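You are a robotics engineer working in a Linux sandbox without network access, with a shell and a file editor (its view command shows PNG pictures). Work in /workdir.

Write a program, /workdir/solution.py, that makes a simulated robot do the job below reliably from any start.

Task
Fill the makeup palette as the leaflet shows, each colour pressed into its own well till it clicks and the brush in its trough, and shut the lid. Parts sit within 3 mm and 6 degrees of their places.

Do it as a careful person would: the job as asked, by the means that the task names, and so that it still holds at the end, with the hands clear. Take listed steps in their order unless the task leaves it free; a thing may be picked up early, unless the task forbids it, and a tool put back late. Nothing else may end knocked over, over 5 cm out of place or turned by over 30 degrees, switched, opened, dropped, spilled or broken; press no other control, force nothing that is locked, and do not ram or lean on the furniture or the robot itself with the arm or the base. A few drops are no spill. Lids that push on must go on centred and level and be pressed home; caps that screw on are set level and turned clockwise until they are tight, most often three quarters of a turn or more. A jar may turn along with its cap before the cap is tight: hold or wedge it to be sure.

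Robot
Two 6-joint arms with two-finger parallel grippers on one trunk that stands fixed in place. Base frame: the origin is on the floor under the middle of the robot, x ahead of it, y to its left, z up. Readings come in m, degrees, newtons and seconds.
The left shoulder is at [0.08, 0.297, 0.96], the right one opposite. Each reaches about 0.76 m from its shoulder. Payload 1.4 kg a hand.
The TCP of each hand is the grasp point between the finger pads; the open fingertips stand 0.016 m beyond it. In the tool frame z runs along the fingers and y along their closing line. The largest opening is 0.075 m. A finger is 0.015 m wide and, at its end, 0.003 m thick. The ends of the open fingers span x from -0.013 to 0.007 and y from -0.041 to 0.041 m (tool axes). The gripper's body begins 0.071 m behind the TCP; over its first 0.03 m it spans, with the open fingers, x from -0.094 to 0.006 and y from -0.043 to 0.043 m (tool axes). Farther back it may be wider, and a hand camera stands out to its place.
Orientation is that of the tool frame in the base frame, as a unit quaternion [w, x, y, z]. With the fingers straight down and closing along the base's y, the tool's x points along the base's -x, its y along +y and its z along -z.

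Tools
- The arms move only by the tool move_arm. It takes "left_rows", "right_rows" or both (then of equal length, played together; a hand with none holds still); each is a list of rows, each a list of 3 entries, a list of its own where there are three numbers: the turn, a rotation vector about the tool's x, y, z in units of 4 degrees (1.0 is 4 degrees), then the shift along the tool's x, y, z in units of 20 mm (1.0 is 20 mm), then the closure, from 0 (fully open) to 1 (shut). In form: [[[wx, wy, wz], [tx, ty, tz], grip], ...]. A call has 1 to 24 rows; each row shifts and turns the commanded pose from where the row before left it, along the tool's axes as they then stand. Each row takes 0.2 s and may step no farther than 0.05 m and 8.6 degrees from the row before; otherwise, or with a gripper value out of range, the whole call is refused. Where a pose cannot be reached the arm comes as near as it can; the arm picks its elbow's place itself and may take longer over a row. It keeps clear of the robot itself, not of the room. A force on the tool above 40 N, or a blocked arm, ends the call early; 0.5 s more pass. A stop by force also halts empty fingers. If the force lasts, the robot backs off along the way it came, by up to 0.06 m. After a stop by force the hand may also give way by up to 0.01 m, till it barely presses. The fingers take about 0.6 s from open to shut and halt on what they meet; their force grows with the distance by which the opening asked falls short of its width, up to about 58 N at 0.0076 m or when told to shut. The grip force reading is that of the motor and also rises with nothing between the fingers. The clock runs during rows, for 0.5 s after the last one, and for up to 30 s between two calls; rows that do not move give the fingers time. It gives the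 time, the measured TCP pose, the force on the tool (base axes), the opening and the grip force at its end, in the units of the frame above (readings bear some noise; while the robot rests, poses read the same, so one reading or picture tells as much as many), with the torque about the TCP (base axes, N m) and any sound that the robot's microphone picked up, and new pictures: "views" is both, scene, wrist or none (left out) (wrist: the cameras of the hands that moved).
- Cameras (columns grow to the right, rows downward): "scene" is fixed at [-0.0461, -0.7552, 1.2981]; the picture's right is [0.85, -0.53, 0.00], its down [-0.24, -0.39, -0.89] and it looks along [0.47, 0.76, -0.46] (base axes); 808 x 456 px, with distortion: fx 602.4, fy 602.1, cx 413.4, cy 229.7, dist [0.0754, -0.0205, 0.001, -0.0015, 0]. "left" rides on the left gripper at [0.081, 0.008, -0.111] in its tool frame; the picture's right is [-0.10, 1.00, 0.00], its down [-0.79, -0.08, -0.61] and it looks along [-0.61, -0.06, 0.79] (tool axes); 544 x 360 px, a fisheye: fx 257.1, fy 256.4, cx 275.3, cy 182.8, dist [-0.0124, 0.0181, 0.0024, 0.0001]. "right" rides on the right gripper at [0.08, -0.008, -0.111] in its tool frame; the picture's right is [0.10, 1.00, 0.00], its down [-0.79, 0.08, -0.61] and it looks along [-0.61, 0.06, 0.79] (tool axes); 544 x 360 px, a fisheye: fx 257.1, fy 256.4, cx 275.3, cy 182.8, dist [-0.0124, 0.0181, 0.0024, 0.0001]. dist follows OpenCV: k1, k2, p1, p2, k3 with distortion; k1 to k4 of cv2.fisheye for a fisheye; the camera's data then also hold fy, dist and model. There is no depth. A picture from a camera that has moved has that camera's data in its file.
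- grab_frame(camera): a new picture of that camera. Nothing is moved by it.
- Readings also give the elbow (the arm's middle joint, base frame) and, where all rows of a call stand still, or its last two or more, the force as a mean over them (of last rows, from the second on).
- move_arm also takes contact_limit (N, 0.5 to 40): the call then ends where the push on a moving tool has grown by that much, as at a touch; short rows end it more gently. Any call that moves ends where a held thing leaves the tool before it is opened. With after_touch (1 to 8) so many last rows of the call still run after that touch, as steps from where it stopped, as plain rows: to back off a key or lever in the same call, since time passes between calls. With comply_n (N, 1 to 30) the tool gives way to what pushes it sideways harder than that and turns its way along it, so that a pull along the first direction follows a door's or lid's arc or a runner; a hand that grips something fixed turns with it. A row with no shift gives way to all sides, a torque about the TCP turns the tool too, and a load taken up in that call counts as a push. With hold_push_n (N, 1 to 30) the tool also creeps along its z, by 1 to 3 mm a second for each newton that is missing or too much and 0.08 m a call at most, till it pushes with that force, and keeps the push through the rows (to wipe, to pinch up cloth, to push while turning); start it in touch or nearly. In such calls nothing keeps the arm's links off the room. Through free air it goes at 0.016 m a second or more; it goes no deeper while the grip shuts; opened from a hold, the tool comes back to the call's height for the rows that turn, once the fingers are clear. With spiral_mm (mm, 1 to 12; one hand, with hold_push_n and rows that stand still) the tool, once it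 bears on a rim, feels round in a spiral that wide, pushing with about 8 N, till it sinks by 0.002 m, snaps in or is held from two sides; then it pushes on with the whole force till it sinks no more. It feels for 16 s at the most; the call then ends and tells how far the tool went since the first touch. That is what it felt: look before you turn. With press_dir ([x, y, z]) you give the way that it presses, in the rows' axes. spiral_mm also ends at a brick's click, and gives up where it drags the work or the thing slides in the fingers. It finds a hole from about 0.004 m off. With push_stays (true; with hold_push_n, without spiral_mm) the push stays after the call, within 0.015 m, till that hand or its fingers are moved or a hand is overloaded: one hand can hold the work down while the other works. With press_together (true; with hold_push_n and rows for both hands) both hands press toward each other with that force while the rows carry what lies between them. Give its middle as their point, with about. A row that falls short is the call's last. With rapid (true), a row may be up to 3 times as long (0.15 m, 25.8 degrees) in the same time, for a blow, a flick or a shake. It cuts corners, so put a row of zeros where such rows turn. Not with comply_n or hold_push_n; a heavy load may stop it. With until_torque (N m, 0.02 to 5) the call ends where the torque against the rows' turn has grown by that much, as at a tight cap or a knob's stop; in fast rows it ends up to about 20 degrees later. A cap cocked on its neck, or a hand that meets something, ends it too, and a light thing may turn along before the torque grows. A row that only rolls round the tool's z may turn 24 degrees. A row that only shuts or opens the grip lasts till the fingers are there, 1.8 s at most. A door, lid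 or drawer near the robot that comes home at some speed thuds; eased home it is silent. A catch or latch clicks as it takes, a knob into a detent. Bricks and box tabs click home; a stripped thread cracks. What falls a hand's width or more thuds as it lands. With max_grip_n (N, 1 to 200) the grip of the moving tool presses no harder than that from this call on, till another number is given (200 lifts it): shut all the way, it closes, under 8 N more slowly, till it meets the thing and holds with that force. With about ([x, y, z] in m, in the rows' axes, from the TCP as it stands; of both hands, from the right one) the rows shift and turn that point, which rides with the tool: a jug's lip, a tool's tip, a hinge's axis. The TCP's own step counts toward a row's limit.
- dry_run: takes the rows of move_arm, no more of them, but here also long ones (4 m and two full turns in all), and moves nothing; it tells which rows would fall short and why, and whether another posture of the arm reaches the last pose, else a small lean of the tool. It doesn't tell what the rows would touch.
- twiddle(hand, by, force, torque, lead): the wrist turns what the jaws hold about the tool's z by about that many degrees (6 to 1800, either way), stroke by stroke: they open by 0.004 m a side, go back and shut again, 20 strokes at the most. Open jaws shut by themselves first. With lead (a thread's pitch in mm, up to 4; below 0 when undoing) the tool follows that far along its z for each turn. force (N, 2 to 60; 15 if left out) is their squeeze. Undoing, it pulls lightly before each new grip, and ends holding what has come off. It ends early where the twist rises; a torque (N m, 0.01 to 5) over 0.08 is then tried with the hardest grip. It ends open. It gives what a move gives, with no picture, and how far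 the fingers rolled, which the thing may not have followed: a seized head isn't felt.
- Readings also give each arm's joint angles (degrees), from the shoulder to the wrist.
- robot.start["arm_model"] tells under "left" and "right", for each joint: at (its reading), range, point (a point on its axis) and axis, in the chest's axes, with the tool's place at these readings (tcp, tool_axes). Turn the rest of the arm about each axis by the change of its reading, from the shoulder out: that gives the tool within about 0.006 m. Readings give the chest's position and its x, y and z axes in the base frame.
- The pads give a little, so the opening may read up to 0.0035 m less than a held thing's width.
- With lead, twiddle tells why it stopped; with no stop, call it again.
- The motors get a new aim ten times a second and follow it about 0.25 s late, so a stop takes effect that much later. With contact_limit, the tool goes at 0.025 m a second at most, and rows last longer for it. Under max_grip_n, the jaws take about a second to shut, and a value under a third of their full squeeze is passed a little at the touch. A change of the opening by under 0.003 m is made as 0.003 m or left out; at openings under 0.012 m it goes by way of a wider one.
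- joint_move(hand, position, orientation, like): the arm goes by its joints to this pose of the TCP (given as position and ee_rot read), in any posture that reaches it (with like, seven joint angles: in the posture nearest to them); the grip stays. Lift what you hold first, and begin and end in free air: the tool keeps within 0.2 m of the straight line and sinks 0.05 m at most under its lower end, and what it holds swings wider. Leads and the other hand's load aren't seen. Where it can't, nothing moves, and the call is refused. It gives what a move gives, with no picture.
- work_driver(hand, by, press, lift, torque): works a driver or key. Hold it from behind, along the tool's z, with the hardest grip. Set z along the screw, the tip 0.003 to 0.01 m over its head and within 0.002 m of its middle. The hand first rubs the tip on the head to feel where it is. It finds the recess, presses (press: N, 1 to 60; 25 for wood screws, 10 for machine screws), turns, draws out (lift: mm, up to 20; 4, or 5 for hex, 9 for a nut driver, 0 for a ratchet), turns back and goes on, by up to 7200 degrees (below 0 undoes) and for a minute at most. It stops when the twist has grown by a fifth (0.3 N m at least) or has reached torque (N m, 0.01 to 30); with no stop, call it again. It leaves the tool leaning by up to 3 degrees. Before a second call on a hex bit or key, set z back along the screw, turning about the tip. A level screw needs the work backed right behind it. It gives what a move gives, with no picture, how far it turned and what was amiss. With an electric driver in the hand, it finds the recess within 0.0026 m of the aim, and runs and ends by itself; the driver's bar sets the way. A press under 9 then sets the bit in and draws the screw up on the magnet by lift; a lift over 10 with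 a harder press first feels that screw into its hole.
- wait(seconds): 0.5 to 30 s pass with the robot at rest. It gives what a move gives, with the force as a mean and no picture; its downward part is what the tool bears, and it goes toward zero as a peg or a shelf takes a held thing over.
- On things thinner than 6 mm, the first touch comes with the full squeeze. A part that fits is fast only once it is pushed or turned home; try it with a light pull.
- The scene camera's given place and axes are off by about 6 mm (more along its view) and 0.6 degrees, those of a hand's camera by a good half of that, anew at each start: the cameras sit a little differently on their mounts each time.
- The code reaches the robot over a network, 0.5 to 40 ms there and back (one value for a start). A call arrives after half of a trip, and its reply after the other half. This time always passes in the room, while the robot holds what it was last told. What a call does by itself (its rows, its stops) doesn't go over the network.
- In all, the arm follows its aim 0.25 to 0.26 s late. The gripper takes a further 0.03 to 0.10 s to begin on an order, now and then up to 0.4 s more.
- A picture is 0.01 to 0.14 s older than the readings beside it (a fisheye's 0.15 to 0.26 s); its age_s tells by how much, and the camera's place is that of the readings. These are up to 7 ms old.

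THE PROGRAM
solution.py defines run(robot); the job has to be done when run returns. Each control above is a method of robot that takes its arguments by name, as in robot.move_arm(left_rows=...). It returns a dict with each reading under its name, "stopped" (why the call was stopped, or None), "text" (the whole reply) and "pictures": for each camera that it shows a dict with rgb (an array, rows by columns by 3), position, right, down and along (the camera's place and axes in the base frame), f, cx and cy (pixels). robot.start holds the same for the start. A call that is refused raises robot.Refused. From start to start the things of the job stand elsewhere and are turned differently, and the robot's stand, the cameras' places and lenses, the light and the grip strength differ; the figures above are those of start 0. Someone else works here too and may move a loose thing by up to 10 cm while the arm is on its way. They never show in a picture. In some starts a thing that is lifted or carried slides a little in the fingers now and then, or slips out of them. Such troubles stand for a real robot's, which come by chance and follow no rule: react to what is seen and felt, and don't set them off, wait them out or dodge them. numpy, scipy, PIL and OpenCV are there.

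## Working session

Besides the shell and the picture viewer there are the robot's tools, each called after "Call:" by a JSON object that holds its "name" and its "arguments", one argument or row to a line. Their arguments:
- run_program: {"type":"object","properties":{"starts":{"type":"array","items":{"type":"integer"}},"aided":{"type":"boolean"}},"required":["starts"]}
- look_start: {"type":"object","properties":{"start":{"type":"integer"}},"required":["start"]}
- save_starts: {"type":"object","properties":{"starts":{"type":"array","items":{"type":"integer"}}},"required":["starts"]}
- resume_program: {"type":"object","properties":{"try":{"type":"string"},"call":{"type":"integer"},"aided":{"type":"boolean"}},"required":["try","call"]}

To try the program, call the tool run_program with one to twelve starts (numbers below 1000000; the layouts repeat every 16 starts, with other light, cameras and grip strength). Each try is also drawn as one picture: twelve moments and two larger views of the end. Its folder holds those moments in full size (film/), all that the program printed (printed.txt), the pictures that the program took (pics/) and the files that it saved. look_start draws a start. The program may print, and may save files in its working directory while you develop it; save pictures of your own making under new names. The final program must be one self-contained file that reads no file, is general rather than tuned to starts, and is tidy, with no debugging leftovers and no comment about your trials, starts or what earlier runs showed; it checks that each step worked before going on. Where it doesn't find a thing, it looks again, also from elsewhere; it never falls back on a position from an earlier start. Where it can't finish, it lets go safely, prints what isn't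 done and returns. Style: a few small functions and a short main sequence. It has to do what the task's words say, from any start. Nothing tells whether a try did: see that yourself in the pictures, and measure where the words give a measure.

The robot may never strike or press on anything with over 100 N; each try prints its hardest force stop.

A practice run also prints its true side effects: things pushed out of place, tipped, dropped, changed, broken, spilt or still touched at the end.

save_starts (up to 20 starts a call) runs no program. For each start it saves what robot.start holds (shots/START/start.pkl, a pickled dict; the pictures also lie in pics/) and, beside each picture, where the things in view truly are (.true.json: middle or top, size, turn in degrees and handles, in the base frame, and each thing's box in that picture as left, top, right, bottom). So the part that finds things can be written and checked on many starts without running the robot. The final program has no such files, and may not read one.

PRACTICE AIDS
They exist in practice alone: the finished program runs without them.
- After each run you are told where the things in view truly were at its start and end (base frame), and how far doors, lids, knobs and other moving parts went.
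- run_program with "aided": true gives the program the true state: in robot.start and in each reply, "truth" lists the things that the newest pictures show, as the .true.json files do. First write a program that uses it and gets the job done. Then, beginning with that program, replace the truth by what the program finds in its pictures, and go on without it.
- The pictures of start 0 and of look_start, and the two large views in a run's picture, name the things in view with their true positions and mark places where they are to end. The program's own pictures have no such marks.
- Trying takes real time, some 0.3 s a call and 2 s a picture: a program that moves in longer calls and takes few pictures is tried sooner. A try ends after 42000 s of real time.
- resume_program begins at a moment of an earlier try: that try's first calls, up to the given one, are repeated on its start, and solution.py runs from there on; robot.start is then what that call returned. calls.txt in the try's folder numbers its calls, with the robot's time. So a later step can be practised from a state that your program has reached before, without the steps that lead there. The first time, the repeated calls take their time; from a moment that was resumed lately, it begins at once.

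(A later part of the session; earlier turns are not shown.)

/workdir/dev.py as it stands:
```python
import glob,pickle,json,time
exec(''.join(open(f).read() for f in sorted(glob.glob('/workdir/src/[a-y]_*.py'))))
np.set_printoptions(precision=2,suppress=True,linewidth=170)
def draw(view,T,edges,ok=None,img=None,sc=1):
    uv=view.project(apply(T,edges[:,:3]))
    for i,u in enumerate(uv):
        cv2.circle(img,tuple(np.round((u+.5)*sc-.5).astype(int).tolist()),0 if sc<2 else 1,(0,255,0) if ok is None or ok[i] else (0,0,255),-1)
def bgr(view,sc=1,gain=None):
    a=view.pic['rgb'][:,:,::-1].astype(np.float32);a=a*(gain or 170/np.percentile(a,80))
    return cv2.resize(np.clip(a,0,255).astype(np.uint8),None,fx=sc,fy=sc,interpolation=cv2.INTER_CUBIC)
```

```bash
cd /workdir; awk '$1>=150 && $1<=235' runs/028_start74/trace.txt | grep -v route | cut -c1-170; echo; grep -E 'fill|set_in|ease_in|!!|check_load|  touch|drag' runs/028_start69/trace.txt | awk '($1>=440 && $1<=600) || ($1>900 && $1<1020)' | cut -c1-150
```

```text
 151.3  95 fill 1 0.46 right 12.00
 154.7  96  pick_up 1 (0.365,0.077,-90) 2
 163.3 100   look -> #18 right
 163.3 100   refit -> True
 163.3 100   notice -> [1, 2, 3, 6]
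 165.7 101   settle -> [0.3 3.6 2.2]
 169.8 105   touch -> 7.00 err [ 2.3 -0.6 -2.1] F 3.70
 169.8 105   feel -> True 2.23
 170.6 106   look -> #19 right
 170.6 106   refit -> False
 173.9 110   settle -> [1.1 0.9 1.3]
 176.7 112   ** stopped in row 2 (right hand): the held thing left the tool; the commanded pose is now the measured one None
 176.7 112 !! Trouble: stopped in row 2 (right hand): the held thing left the tool; the commanded pose is now the measured one
 179.7 115 look_at
 184.3 118  look -> #20 right
 184.3 118  check_palette -> True surprise 2.76 [-7.4 -5.   0.7]
 184.3 118 notice -> [1, 2, 3, 4, 5, 7]
 184.3 118 fill 1 0.47 right 12.00
 184.3 118  pick_up 1 (0.370,0.083,92) 0
 190.6 121   look -> #21 right
 190.6 121   refit -> True
 190.6 121   notice -> [1, 2, 3, 6]
 192.9 122   settle -> [-0.5 -2.  -2.3]
 197.1 126   touch -> 7.00 err [-0.9 -0.2 -1.2] F 4.20
 197.1 126   feel -> True 0.94
 197.8 127   look -> #22 right
 197.8 127   refit -> True
 199.9 129   settle -> [-0.1  1.9  1.2]
 203.2 131   ** stopped in row 2 (right hand): the held thing left the tool; the commanded pose is now the measured one None
 203.2 131 !! Trouble: stopped in row 2 (right hand): the held thing left the tool; the commanded pose is now the measured one
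 206.2 134 look_at
 218.6 139  look -> #23 left
 218.6 139  check_palette -> True surprise 7.03 [-7.1 -5.   0.6]
 218.6 139 notice -> [1, 2, 3, 4, 6]
 218.6 139 fill 1 0.47 right 12.00
 223.6 140  pick_up 1 (0.370,0.082,92) 0
 230.1 143   look -> #24 right
 230.1 143   refit -> True
 230.1 143   notice -> [1, 2, 3, 6]
 232.3 144   settle -> [-1.   2.9  1.2]

 446.2 290   check_load -> True x,y,z [-2.2  0.   8.2] tilt 1.25 err vs palette [-8.4  1.  -0.3] true tilt 1
 452.9 296   touch -> 13.00 err [ 3.   1.7 -3.8] F 5.30
 453.8 297   ease_in (-1, -1)
 461.0 304    touch -> 10.00 err [ 2.5 -1.4  1. ] F 5.30
 464.7 306   ease_in -> False [ 5.6 -1.4  2.3  0.4 -1.6 -0.1] F 6.50
 468.2 310   check_load -> True x,y,z [-3.9  0.   8.2] tilt 1.73 err vs palette [-2.8 -2.3 -0.2] true tilt 1
 475.4 316   touch -> 13.00 err [ 4.   1.8 -3.1] F 3.30
 476.3 317   ease_in (-1, -1)
 482.5 323    touch -> 7.00 err [0.2 1.3 0.1] F 4.60
 487.1 326   ease_in -> False [ 3.3 -0.9  1.   0.2 -1.1  0. ] F 8.20
 491.0 330   check_load -> True x,y,z [-4.3  0.   8.3] tilt 0.78 err vs palette [-1.5 -0.6  0.7] true tilt 0
 499.2 337   touch -> 16.00 err [ 3.   4.3 -3.7] F 7.40
 500.2 338   ease_in (-1, -1)
 504.1 342    touch -> 1.00 err [-1.7  1.8  0.6] F 2.40
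 508.8 345   ease_in -> False [-3.1 -1.1 -1.2  0.3  0.1 -0.2] F 8.40
 512.4 349   check_load -> True x,y,z [-4.8  0.   8.6] tilt 0.49 err vs palette [-1.6 -0.5  0.7] true tilt 0
 520.6 356   touch -> 16.00 err [ 4.1  2.3 -4. ] F 4.50
 521.5 357   ease_in (-1, -1)
 525.2 361    touch -> 1.00 err [-0.6  1.6  1.6] F 2.10
 530.0 364   ease_in -> False [-2.9 -0.9 -0.7  0.3  0.3 -0.2] F 7.10
 531.8 366 !! Trouble: the thing doesn't go into its well
 542.1 371  check_load -> True x,y,z [-5.2  0.   8.7] tilt 0.21 err vs palette [0.3 0.4 1.4] true tilt 0
 545.8 374  touch -> 4.00 err [3.8 0.1 1.4] F 4.40
 548.9 377 fill 3 0.89 right 33.00
 559.7 386   touch -> 10.00 err [-0.9  0.7  0.3] F 7.50
 565.1 391  set_in 3
 571.0 393   check_load -> True x,y,z [-10.3   0.   10.8] tilt 2.62 err vs palette [ 1.9 -0.9 -3.1] true tilt 1
 577.7 399   touch -> 13.00 err [ 4.9 -0.8 -4.5] F 4.40
 578.8 400   ease_in (-1, -1)
 582.7 404    touch -> 1.00 err [-0.5  1.8 -1.1] F 2.80
 587.3 407   ease_in -> False [-0.4 -1.5 -2.4  0.  -0.2 -0.2] F 6.90
 590.8 411   check_load -> True x,y,z [-10.6   0.   10.7] tilt 0.24 err vs palette [ 2.6 -3.5 -2. ] true tilt 2
 596.2 416   touch -> 10.00 err [ 1.1  2.8 -4.2] F 3.70
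 597.1 417   ease_in (-1, -1)
 902.2 638   touch -> 19.00 err [ 4.1  2.1 -6.2] F 5.90
 903.2 639   ease_in (-1, -1)
 906.5 642    touch -> 1.00 err [-1.3 -2.9  2.5] F 5.70
 911.1 645   ease_in -> False [-3.2 -0.3 -0.5  0.5  0.3 -0.1] F 8.70
 914.6 649   check_load -> True x,y,z [-3.  -0.1 11.9] tilt 0.51 err vs palette [-2.6 -2.4  0.3] true tilt 1
 922.4 656   touch -> 16.00 err [ 4.9  0.9 -5.6] F 3.70
 923.5 657   ease_in (-1, 1)
 928.4 662    touch -> 4.00 err [ 0.1 -1.4  1.9] F 4.80
 932.1 664   ease_in -> False [ 3.7  0.3  4.1 -0.3 -1.   0.1] F 6.00
 935.6 668   check_load -> True x,y,z [-1.4 -0.3 10.8] tilt 1.21 err vs palette [-2.5 -0.6  2. ] true tilt 1
 942.3 674   touch -> 13.00 err [ 3.8  0.5 -4.6] F 3.70
 943.2 675   ease_in (1, 1)
 946.2 678    touch -> 1.00 err [ 0.8 -3.   3.8] F 3.40
 950.8 681   ease_in -> False [-4.3 -1.9 -1.1 -0.   0.7 -0.2] F 10.10
 954.4 685   check_load -> True x,y,z [-0.7 -0.2 10.2] tilt 0.71 err vs palette [-4.4 -2.8  2.3] true tilt 2
 962.5 692   touch -> 16.00 err [ 3.8  0.9 -4.3] F 5.30
 963.5 693   ease_in (-1, 1)
 967.4 697    touch -> 1.00 err [ 0.6 -2.8  2.2] F 3.70
 972.0 700   ease_in -> False [-4.3 -0.8 -0.4  0.1  0.9  0.1] F 7.80
 973.9 702 !! Trouble: the thing doesn't go into its well
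 982.1 706  check_load -> True x,y,z [-2.4 -0.2 11.5] tilt 1.90 err vs palette [4.1 1.9 1.9] true tilt 2
 987.8 711  touch -> 10.00 err [3.5 2.9 1.1] F 4.10
 990.6 714 fill 6 0.21 right 26.00
1000.8 723   touch -> 7.00 err [ 2.7 -1.7  1.1] F 4.70
1007.8 730  set_in 6
1014.8 733   check_load -> True x,y,z [-1.1 -0.2 12. ] tilt 0.66 err vs palette [-1.6  0.  -0.3] true tilt 1
1019.2 737   touch -> 7.00 err [ 1.4 -0.4 -0.9] F 4.00
```

```bash
cd /workdir; wc -l src/*; cat src/m_handle.py
```

```text
   159 src/a_geometry.py
   162 src/b_pictures.py
    89 src/c_models.py
    83 src/d_calibration.py
   152 src/e_arm.py
   159 src/f_room.py
   327 src/g_plan.py
   105 src/h_see.py
    59 src/i_leaflet.py
   255 src/j_things.py
   211 src/k_travel.py
   268 src/m_handle.py
    91 src/n_main.py
    90 src/z_dev.py
  2210 total
# ---------------------------------------------------------------- taking and leaving things

HELD_OPENING = {"square": 0.0272, "round": 0.0286, "brush": 0.012}


def squared(shape, pose):
    """A thing's pose in the tool frame once the fingers have drawn it to their middle and square to their pads."""
    up, y = unit(pose[:3, 2] * [1, 0, 1]), np.array([0, -1 if shape == "brush" and pose[1, 1] < 0 else 1, 0])
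    return frame(np.c_[np.cross(y, up), y, up], apply(pose, (0, 0, HEIGHT / 2)) * [1, 0, 1]) @ shift(z=-HEIGHT / 2)


def hover(scene, arm, thing, grip):
    """Bring the open hand over a thing and make sure that it is still there."""
    planned = thing.pose @ grip
    travel(scene, arm, backed(planned))
    view = look(scene, arm)
    pose = refit(view, table_mask(view, scene), thing.shape, thing.pose, LEVEL, 0.008)
    seen = notice(view, scene, *around(thing.pose, 0.17))
    thing.lost = pose is None and thing not in seen
    if pose is not None:
        thing.move_to(levelled(pose))
    if thing.lost or np.linalg.norm(between(planned, thing.pose @ grip) * [1, 1, 1, 0.07, 0.07, 0.07]) > 0.025:
        raise Trouble("the thing has moved")


def straddle(scene, arm, thing, grip):
    """Feel for the table on both sides of a thing, look again and rise to the height for gripping."""
    arm.settle(backed(thing.pose @ grip, 0.02), 0.004, 2)
    arm.touch(shift(z=-GRIP_HEIGHT) @ thing.pose @ grip)
    if apply(arm.pose, arm.fingertips)[:, 2].min() > TABLE + 0.009:
        raise Trouble("a finger has landed on something")
    arm.feel(arm.fingertips, TABLE)
    view, floor = arm.look(), apply(arm.pose, arm.fingertips)[:, 2].min()
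    pose = refit(view, table_mask(view, scene), thing.shape, levelled(thing.pose, floor), RESTING, 0.004)
    thing.move_to(levelled(thing.pose if pose is None else pose, floor))
    if abs(arm.settle(thing.pose @ grip, (0.004, 0.004, 0.0017), 8)[2]) > 0.0025:
        raise Trouble("the fingers are at the wrong height")


def take_hold(arm, thing, askew):
    held = inv(arm.pose) @ thing.pose
    arm.grip(0, max_grip_n=30)
    if not -0.003 < arm.opening - HELD_OPENING[thing.shape] < (0.014 if askew else 0.002):
        arm.release()
        raise Trouble("the grip has missed")
    arm.load, arm.held, thing.failed, thing.lost = thing, squared(thing.shape, held), 0 * thing.failed, False
    arm.slide(backed(arm.pose, 0.03), 0.01)


def pick_up(scene, arm, thing, way, tilt):
    grip, askew = GRIPS[thing.shape][way] @ HOLDS[tilt], way >= len(TURNS[thing.shape])
    thing.failed[SIDES.index(arm.side), way] += 1 + (np.abs(TILTS - TILTS[tilt]) < 0.13)
    arm.grip(SPAN[thing.shape] + ASKEW_SPAN * askew)
    hover(scene, arm, thing, grip)
    straddle(scene, arm, thing, grip)
    take_hold(arm, thing, askew)


def rescue(scene, thing):
    """Take a thing that has fallen on the palette, and put it on the table."""
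    side, goal = plan_rescue(scene, thing)
    arm, before, thing.lost = take_arm(scene, side), thing.pose, True
    arm.grip(SPAN[thing.shape] + ASKEW_SPAN)
    travel(scene, arm, backed(goal))
    view = look(scene, arm)
    check_palette(view, scene, arm)
    if not notice_on_palette(view, scene, thing) or gap(before, thing.pose) > 0.02:
        raise Trouble("the fallen thing lies elsewhere")
    goal, thing.lost = frame(p=(thing.pose - before)[:3, 3]) @ goal, True
    arm.settle(backed(goal, 0.02), 0.003, 2)
    arm.touch(goal, beyond=False)
    take_hold(arm, thing, True)
    put_by(scene, arm)


def let_go(arm):
    arm.slide(arm.pose)
    arm.load.pose, arm.load = arm.pose @ arm.held, None
    arm.release()


def put_down(scene, arm, spot):
    thing = arm.load
    travel(scene, arm, backed(spot @ inv(arm.held), 0.035))
    known = check_load(look(scene, arm), arm)
    arm.touch(spot @ inv(arm.held))
    if known:
        arm.feel(apply(arm.held, corners(thing.shape)), TABLE)
    let_go(arm)
    thing.pose, thing.fallen = levelled(thing.pose), None


def put_by(scene, arm):
    """Leave the load on the nearest free spot that it can be taken from again."""
    places = free_spots(scene, arm.load, [scene.palette]) + [levelled(arm.load.pose)]
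    spots = np.array(places)[:, None] @ TURNS[arm.load.shape]
    G = spots @ inv(arm.held)
    cost = worst(scene, arm.side, [G, backed(G)], SPAN[arm.load.shape], scene.obstacles(arm.side, scene.palette))
    put_down(scene, arm, spots[np.unravel_index((cost.clip(0, HOPELESS) + 3 * gap(G, arm.pose)).argmin(), cost.shape)])


def relay(scene, thing, spot, carry):
    _, side, taking, leaving, tilt = carry
    arm = take_arm(scene, side)
    pick_up(scene, arm, thing, taking, tilt)
    put_down(scene, arm, spot if thing.shape == "brush" else spot @ TURNS[thing.shape][leaving])


# ---------------------------------------------------------------- filling a well

def feel_rim(arm, well):
    """Rest the load on the well's rim; gives the height at which its underside is then thought to be."""
    aside = shift(y=0.007) if arm.load.shape == "brush" else shift(-0.008)
    arm.touch(well @ aside @ inv(arm.held))
    height = (arm.pose @ arm.held)[2, 3]
    arm.lift(0.012)
    return height


def ease_in(arm, well, way):
    """Dip a corner in, slide it into the well's corner and lay the load level; tells whether it has sunk in."""
    def at(back, lean, depth):
        return shift(z=-depth) @ well @ tipped(arm.load.shape, way, back, lean) @ inv(arm.held)
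    push, parts = well[:3, :3] @ unit(np.r_[way, 0.0]), np.linspace(0.2, 1, 5)
    arm.settle(at(1, 1, -0.008), 0.003, 2)
    depth = arm.touch(at(1, 1, 0.0035), beyond=False) + 0.0035
    arm.follow([at(1 - 1.25 * f, 1, depth) for f in parts], np.outer(parts, 2.3 * push))
    arm.follow([at(0, 1 - f, depth) for f in parts] + [at(0, 0, depth)] * 2,
               [2 * push - f * UP for f in parts] + [-2.5 * UP] * 2, rest=1)
    for force in (4, 6):
        if (arm.pose @ arm.held)[2, 3] > well[2, 3] - 0.003 and arm.support < 6:
            arm.follow([at(0, 0, depth)], -force * UP, rest=1)
    return (arm.pose @ arm.held)[2, 3] < well[2, 3] - 0.0025


def set_in(scene, arm, k):
    """Bring the load into well k and leave it there."""
    shape, tried = SHAPES[k], np.zeros(len(WAYS))
    for attempt in range(4):
        cost = well_costs(scene, arm.side, k, scene.palette, inv(arm.held)[None])[:1 if shape == "brush" else None, 0]
        if not np.isfinite(cost.min()):
            raise Trouble("the well can't be reached with this grip")
        if attempt == 0:
            turned = cost.min(1).argmin()
        way = (cost[turned] + tried).argmin()
        tried[way] += 1
        travel(scene, arm, backed(well_frame(scene.palette, k) @ TURNS[shape][turned] @ inv(arm.held), 0.035))
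        view = look(scene, arm)
        check_load(view, arm)
        need_palette(view, scene, arm)
        rim = feel_rim(arm, well_frame(scene.palette, k) @ TURNS[shape][turned])
        sunk = ease_in(arm, levelled(well_frame(scene.palette, k), rim) @ TURNS[shape][turned], WAYS[way])
        scene.calibration.palette_moved(scene.palette, 0.0005)
        if sunk:
            return let_go(arm)
        arm.slide(arm.pose)
        arm.lift(0.025)
    raise Trouble("the thing doesn't go into its well")


def fill(scene, k, carry):
    _, side, taking, _, tilt = carry
    arm, thing = take_arm(scene, side), scene.things[k]
    pick_up(scene, arm, thing, taking, tilt)
    arm.heard = ""
    set_in(scene, arm, k)
    thing.seated, thing.fast = True, "snap" in arm.heard


def press_on(scene, point, sound, most, above=0.01):
    """Press on a point with shut fingers; tells whether the sound came."""
    _, pose, side = min(((*plan_press(scene, side, point), side) for side in SIDES), key=lambda plan: plan[0])
    arm, aim = take_arm(scene, side), pose
    arm.grip(0)
    travel(scene, arm, backed(pose, above + 0.01))
    arm.heard = ""
    for _ in range(3):
        arm.settle(backed(aim, above), 0.003, 2)
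        arm.touch(aim)
        miss = (pose - arm.pose)[:3, 3] * [1, 1, 0]
        if np.linalg.norm(miss) < 0.0055:
            break
        aim = frame(p=0.7 * miss) @ aim
    done = arm.press(sound, most)
    arm.lift(0.03)
    return done


def seen_in_well(scene, k):
    points = apply(scene.palette @ seat(k), corners(SHAPES[k]))
    return any(lies_in_well(look_at(scene, points, nearest=0.2), scene, k) for _ in range(3))


def press_home(scene, k):
    """Press a pan that lies in its well till it snaps in. The brush doesn't snap: it gets a light push and a look."""
    thing, brush = scene.things[k], SHAPES[k] == "brush"
    for _ in range(2):
        snapped = press_on(scene, apply(scene.palette @ seat(k), (0, 0, HEIGHT)), "snap", 7 if brush else 29)
        there = snapped or seen_in_well(scene, k)
        thing.fast = snapped or brush and there
        if thing.fast:
            return
        if not there:
            break
    thing.fall(scene.palette @ seat(k))
    raise Trouble("a thing doesn't sit right in its well")


# ---------------------------------------------------------------- the palette and its lid

def drag(scene, arm, palettes, rib):
    """Pinch a rib of the palette and draw the palette through the poses."""
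    arm.grip(RIB_SPAN)
    travel(scene, arm, backed(scene.palette @ rib))
    need_palette(look(scene, arm), scene, arm)
    arm.settle(backed(scene.palette @ rib, 0.015), 0.003, 2)
    arm.touch(scene.palette @ rib)
    arm.grip(0, max_grip_n=40)
    pinched, hand = 0.013 < arm.opening < 0.022, inv(scene.palette) @ arm.pose
    try:
        if not pinched:
            raise Trouble("the rib is not between the fingers")
        path = [blend(palettes[0], palettes[-1], f) @ hand for f in np.linspace(0, 1, 15)[1:]]
        pull = unit(path[-1][:3, 3] - path[0][:3, 3]) * 5
        arm.follow(path, pull - 3 * UP)
        for _ in range(2):
            miss = (path[-1] - arm.pose)[:3, 3] * [1, 1, 0]
            if np.linalg.norm(miss) > 0.01:
                pull = unit(miss) * (np.linalg.norm(pull) + 2)
                arm.follow([path[-1]] * 2, pull - 3 * UP)
        arm.slide(arm.pose)
    finally:
        scene.palette_lost = True
        scene.calibration.palette_moved(levelled(arm.pose @ inv(hand)), 0.02)
        arm.grip(0.04)
        arm.lift(0.05)
    need_palette(look(scene, arm), scene, arm)


def draw_lid_down(scene):
    """Hook shut fingers over the lid and follow its arc; tells whether that has already made it click."""
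    cost, side, first, spot = plan_closing(scene, scene.palette)
    if not np.isfinite(cost):
        raise Trouble("the lid is out of reach")
    arm = take_arm(scene, side)
    arm.grip(0)
    travel(scene, arm, backed(first, 0.04))
    arm.settle(first, 0.005, 2)
    arm.heard, axes, angles = "", frame(first[:3, :3]), np.arange(LID_OPEN - 0.1, 0.1, -0.08)
    arm.follow([tip_at(apply(lid_frame(scene.palette, angle), spot), axes) for angle in angles])
    arm.lift(0.02)
    return "click" in arm.heard


def shut_lid(scene):
    """Draw the lid down and press it till it clicks. Without the click it is taken to be open still."""
    clicked = draw_lid_down(scene)
    scene.lid = LID_ARC[-1]
    try:
        for _ in range(2):
            clicked = clicked or press_on(scene, apply(lid_frame(scene.palette, 0), LID_SPOT), "click", 29, 0.035)
    finally:
        scene.lid = 0 if clicked else LID_OPEN
    if not clicked:
        look_at(scene, apply(scene.palette, box_corners(*PALETTE_HALF, 0, PALETTE_TOP)))
        raise Trouble("the lid has not clicked")
```

```bash
cd /workdir; cat src/n_main.py; cat src/z_dev.py; cat ed.py; cat rl.py; cat sm.sh
```

```text
# ---------------------------------------------------------------- the job

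def make_room(scene):
    """Drag the palette to a better place, if there is one; tells whether it did."""
    plan = plan_drag(scene, scene.rng)
    if plan:
        palettes, side, rib, cleared = plan
        for k in cleared:
            _, spot, carry = plan_relay(scene, k, palettes, scene.rng)
            if spot is None:
                scene.things[k].failed += 10
                raise Trouble("there is no room for the palette")
            relay(scene, scene.things[k], spot, carry)
        drag(scene, take_arm(scene, side), palettes, rib)
    return bool(plan)


def work_toward(scene, k):
    """Put thing k into its well, or else do what has to come first."""
    thing = scene.things[k]
    if worth_dragging(scene, k) and make_room(scene):
        return
    taking, setting = taking_costs(scene, thing, scene.palette), setting_costs(scene, k, scene.palette)
    carry = match(thing.shape, taking, setting)
    if carry[0] > taking_cost(scene, thing, scene.palette) + setting.min() + 0.8:
        cost, *plan = plan_relay(scene, k, [scene.palette], scene.rng)
        if cost < carry[0]:
            return relay(scene, thing, *plan)
    if not np.isfinite(carry[0]):
        thing.lost = True
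        raise Trouble("a thing or its well is out of reach")
    fill(scene, k, carry)


def free_hands(scene):
    """Get both hands empty and into free air."""
    for arm in scene.arms.values():
        if arm.load:
            arm.grip(0)
            if arm.opening < HELD_OPENING[arm.load.shape] - 0.004:
                arm.load.fall(arm.pose @ arm.held)
                arm.load = None
        if arm.adrift or arm.pose[2, 3] < TABLE + 0.05:
            arm.lift(0.04)
            arm.find_command()
        if arm.load:
            put_by(scene, arm)


def next_step(scene):
    free_hands(scene)
    strays = [thing for thing in scene.things if thing.lost or thing.fallen is not None]
    if not scene.things:
        survey(scene)
    elif scene.palette_lost:
        find_palette(scene)
    elif strays:
        (find_again if strays[0].lost else rescue)(scene, strays[0])
    elif scene.open_wells:
        k = scene.open_wells[0]
        (press_home if scene.things[k].seated else work_toward)(scene, k)
    else:
        shut_lid(scene)


def withdraw(scene):
    free_hands(scene)
    for arm in scene.arms.values():
        park(scene, arm)


def worked(robot, step, scene):
    try:
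        step(scene)
    except (Trouble, robot.Refused) as trouble:
        print("Trouble:", trouble)
        return False
    return True


def run(robot):
    calibration = Calibration(robot.start)
    scene = Scene(calibration, {side: Arm(robot, side, calibration) for side in SIDES})
    steps = np.zeros(len(WELLS) + 1)
    while scene.lid and steps.max() < 40:
        steps[len(scene.open_wells)] += 1
        worked(robot, next_step, scene)
    clear = any(worked(robot, withdraw, scene) for _ in range(4))
    undone = [f"well {k + 1} ({SHAPES[k]})" for k in scene.open_wells] + ["the lid"] * bool(scene.lid)
    undone += [] if clear else ["drawing the arms back"]
    print("Not done: " + ", ".join(undone) if undone else "The palette is filled and shut.")


# ======== dev harness
import pickle, time, traceback, functools
np.set_printoptions(precision=1, suppress=True, linewidth=200)
LOG, TRACE, DEV = [], [], dict(depth=0, t=0, truth=[])
def tr(*a):
    line = "%6.1f %3d " % (DEV["t"], len(LOG)) + " " * DEV["depth"] + " ".join(("%.2f" % x if isinstance(x, (float, np.floating)) else str(x)) for x in a)
    with open("trace.txt", "a") as f: f.write(line + "\n")
class Spy:
    def __init__(s, r): s.r, s.start, s.Refused = r, r.start, r.Refused
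    def __getattr__(s, n):
        def call(**k):
            o = getattr(s.r, n)(**k); DEV["t"] = o.get("t", DEV["t"])
            if o.get("pictures") and "truth" in o: DEV["truth"] = o["truth"]
            LOG.append(dict(name=n, kw=k, o={a: b for a, b in o.items() if a not in ("text", "pictures")}))
            if o.get("stopped") or o.get("heard"): tr("**", o.get("stopped"), o.get("heard"))
            for key in o:
                if "out of reach" in key: tr("**", key, o[key])
            return o
        return call
def pp(P): return "(%.3f,%.3f,%.0f)" % (P[0, 3], P[1, 3], np.degrees(heading(P)))
def true_near(p, names=("pan", "brush")):
    T = [t for t in DEV["truth"] if any(n in t["name"] for n in names) and "yaw" in t]
    return min(T, key=lambda t: np.linalg.norm(np.array(t["centre"]) - p)) if T else None
def true_palette():
    t = true_near(np.zeros(3), ("makeup",))
    return t and lying(*t["centre"][:2], rad(t["yaw"]))
def spy(owner, name, before=None, after=None):
    f = owner[name] if isinstance(owner, dict) else getattr(owner, name)
    @functools.wraps(f)
    def g(*a, **k):
        if before: tr(name, *before(*a, **k))
        DEV["depth"] += bool(before); t0 = time.process_time()
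        try: r = f(*a, **k)
        finally: DEV["depth"] -= bool(before)
        if after: tr(name, "->", *after(r, *a, **k), *(["cpu %.0f" % (time.process_time() - t0)] if time.process_time() - t0 > 3 else []))
        return r
    if isinstance(owner, dict): owner[name] = g
    else: setattr(owner, name, g)
VIEWS = []
def saw(v, arm):
    VIEWS.append(dict(pic=v.pic, side=v.side, joints=v.joints, lag=v.lag, opening=v.opening, state=arm.calibration.state.copy(), call=len(LOG), held=arm.held if arm.load else None, shape=arm.load and arm.load.shape, truth=DEV["truth"], tool=v.tool))
    return ["#%d" % (len(VIEWS) - 1), arm.side]
def load_err(r, view, arm):
    T = view.tool @ arm.held; c = apply(T, (0, 0, .0065)); t = true_near(c); P = true_palette(); S = DEV["scene"]
    h = between(inv(hold(0)), arm.held)
    out = [r, "x,y,z", apply(inv(arm.held), PAD) * 1000, "tilt", np.degrees(np.arccos(T[2, 2]))]
    if t and P is not None: out += ["err vs palette", (apply(inv(S.palette), c) - apply(inv(P), t["centre"])) * 1000, "true tilt", t["tilt"]]
    return out
def pal_err(r, view, scene, arm):
    P = true_palette(); return [r, "surprise", scene.calibration.surprise] + ([] if P is None else [between(P, scene.palette)[[0, 1, 5]] * [1000, 1000, 57.3]])
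def tilt_of(T): return "yaw %.0f tilt %.0f" % (np.degrees(heading(T @ DOWN)), np.degrees(np.arcsin(-T[2, 0])) * -1)
G_ = globals()
spy(Arm, "look", None, saw)
spy(Arm, "settle", None, lambda r, *a, **k: [r * 1000])
spy(Arm, "touch", None, lambda r, arm, goal, *a, **k: [r * 1000, "err", (arm.pose[:3, 3] - goal[:3, 3]) * 1000, "F", arm.support])
spy(Arm, "feel", None, lambda r, arm, *a: [r, arm.calibration.surprise])
spy(Arm, "press", None, lambda r, arm, *a: [r, "max F", max(e["o"][arm.side + "_contact_force"][2] for e in LOG[-4:])])
spy(G_, "route", None, lambda r, scene, arm, goal: [arm.side, len(r), goal[:3, 3] * 1000, tilt_of(goal)])
spy(G_, "check_load", None, load_err)
spy(G_, "check_palette", None, pal_err)
spy(G_, "notice", None, lambda r, view, scene, *a: [[scene.things.index(t) for t in r]])
spy(G_, "pick_up", lambda scene, arm, thing, way, tilt: [scene.things.index(thing), pp(thing.pose), way], lambda r, scene, arm, thing, *a: [arm.opening * 1000, apply(inv(arm.held), PAD) * 1000])
spy(G_, "put_down", lambda scene, arm, spot: [pp(spot)])
spy(G_, "set_in", lambda scene, arm, k: [k])
spy(G_, "ease_in", lambda arm, well, way: [way], lambda r, arm, well, way: [r, between(well, arm.pose @ arm.held) * [1000, 1000, 1000, 57, 57, 57], "F", arm.support])
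spy(G_, "press_home", lambda scene, k: [k])
spy(G_, "lies_in_well", None, lambda r, *a: [r])
spy(G_, "notice_on_palette", None, lambda r, v, s, t: [r, pp(t.pose), true_near(t.pose[:3, 3])])
spy(G_, "rescue", lambda s, t: [s.things.index(t)])
spy(G_, "drag", lambda scene, arm, palettes, rib: [arm.side, pp(palettes[0]), pp(palettes[-1])], lambda r, scene, *a: [pp(scene.palette)])
spy(G_, "shut_lid", lambda scene: [])
spy(G_, "look_at", lambda *a, **k: [])
spy(G_, "tour", lambda *a, **k: [])
spy(G_, "find_things", lambda *a, **k: [], lambda r, *a: [pp(t.pose) for t in r])
spy(G_, "plan_drag", None, lambda r, *a: [r and (pp(r[0][-1]), r[1], r[3])])
spy(G_, "plan_relay", None, lambda r, *a: [r[0]])
spy(G_, "fill", lambda scene, k, carry: [k, carry[0], carry[1], np.degrees(TILTS[carry[4]])])
spy(G_, "refit", None, lambda r, *a: [r is not None])
_print = print
def print(*a): tr("!!", *a)
spy(G_, "survey", lambda scene: DEV.update(scene=scene) or [])
_run = run
def run(robot):
    try: _run(Spy(robot))
    except Exception: tr(traceback.format_exc()); _print(traceback.format_exc()[-600:])
    finally:
        pickle.dump(dict(start=robot.start, log=LOG, views=VIEWS), open("log.pkl", "wb")); S = DEV["scene"]
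        _print("END t", DEV["t"], "calls", len(LOG), "empty", S.empty, "lid", S.lid)
def sub(f,*pairs):
    f='/workdir/src/'+f+'.py';s=open(f).read()
    for a,b in pairs:
        assert s.count(a)==1,(f,a,s.count(a))
        s=s.replace(a,b)
    open(f,'w').write(s)
def cut(f,a,b,new):
    f='/workdir/src/'+f+'.py';s=open(f).read();i=s.index(a);j=s.index(b,i) if b else len(s);open(f,'w').write(s[:i]+new+s[j:])
from dev import *
import sys
def runlog(name):
    d=pickle.load(open(glob.glob(f'runs/{name}*/log.pkl')[0],'rb'));cal=Calibration(d['start'])
    def view(i):
        e=d['views'][i];cal.state=e['state'].copy();return View(e['pic'],e['side'],e['joints'],e['lag'],e['opening'],cal),e
    return d,cal,view
def crop(im,uv,w,h,sc): 
    return np.ascontiguousarray(np.rot90(cv2.getRectSubPix(im,(w*sc,h*sc),tuple(map(float,(uv+.5)*sc))),2))
def grid(ims,n):
    ims=list(ims)+[ims[0]*0]*(-len(ims)%n);cv2.imwrite('v/a.png',np.vstack([np.hstack(ims[i:i+n]) for i in range(0,len(ims),n)]))
class FA: pass
def scene_of(cal,e,seated=(),leaf=None):
    S=Scene(cal,{});S.things=[Thing(s,np.eye(4),None) for s in SHAPES]
    for k in seated: S.things[k].seated=True;S.things[k].pose=well_frame(S.palette,k)@shift(z=-.006)
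    a=FA();a.load=Thing(e['shape'],None,None) if e['shape'] else None;a.held=e['held']
    S.leaflet=standing(.9,.9,0) if leaf is None else leaf
    return S,a
def up(im): return np.ascontiguousarray(np.rot90(im,2))
def calls(d,cal,side,a,b):
    """replay commanded poses; print cmd vs measured"""
    cmd=read_pose(d['start'],side);cal.state=[e for e in d['views'] if e['call']<=a+1][-1]['state']
    for i,e in enumerate(d['log'][:b]):
        o=e['o']
        if e['name']=='joint_move' and e['kw']['hand']==side: cmd=read_pose(d['log'][i-1]['o'],side)
        rows=e['kw'].get(side+'_rows',[])
        for w,t,g in rows: cmd=nudge(cmd,np.r_[np.array(t)*.02,np.array(w)*rad(4)])
        if o.get('stopped'): cmd=read_pose(o,side)
        if i>=a:
            q=inverse(side,read_pose(o,side));qc=inverse(side,cmd);T=cal.tool(side,q,np.tanh((qc-q)/.002))
            print(i,len(rows),'p',T[:3,3]*1000,'cmd-meas',(cmd[:3,3]-read_pose(o,side)[:3,3])*1000,'dq',np.degrees(qc-q),'F',np.array(o[side+'_contact_force']),'op %.1f'%(o[side+'_opening']*1000))
#!/bin/bash
# usage: sm.sh RUN : one-line summary per start + troubles
for d in /workdir/runs/$1*; do echo "== $(basename $d) $(grep END $d/printed.txt) drags $(grep -c ' drag [lr]' $d/trace.txt) puts $(grep -c 'put_down' $d/trace.txt) ease $(grep -c 'ease_in -> True' $d/trace.txt)/$(grep -c 'ease_in ->' $d/trace.txt)"; grep -E '!!|Error' $d/trace.txt | cut -c1-${2:-110} | head -${3:-12}; done
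```

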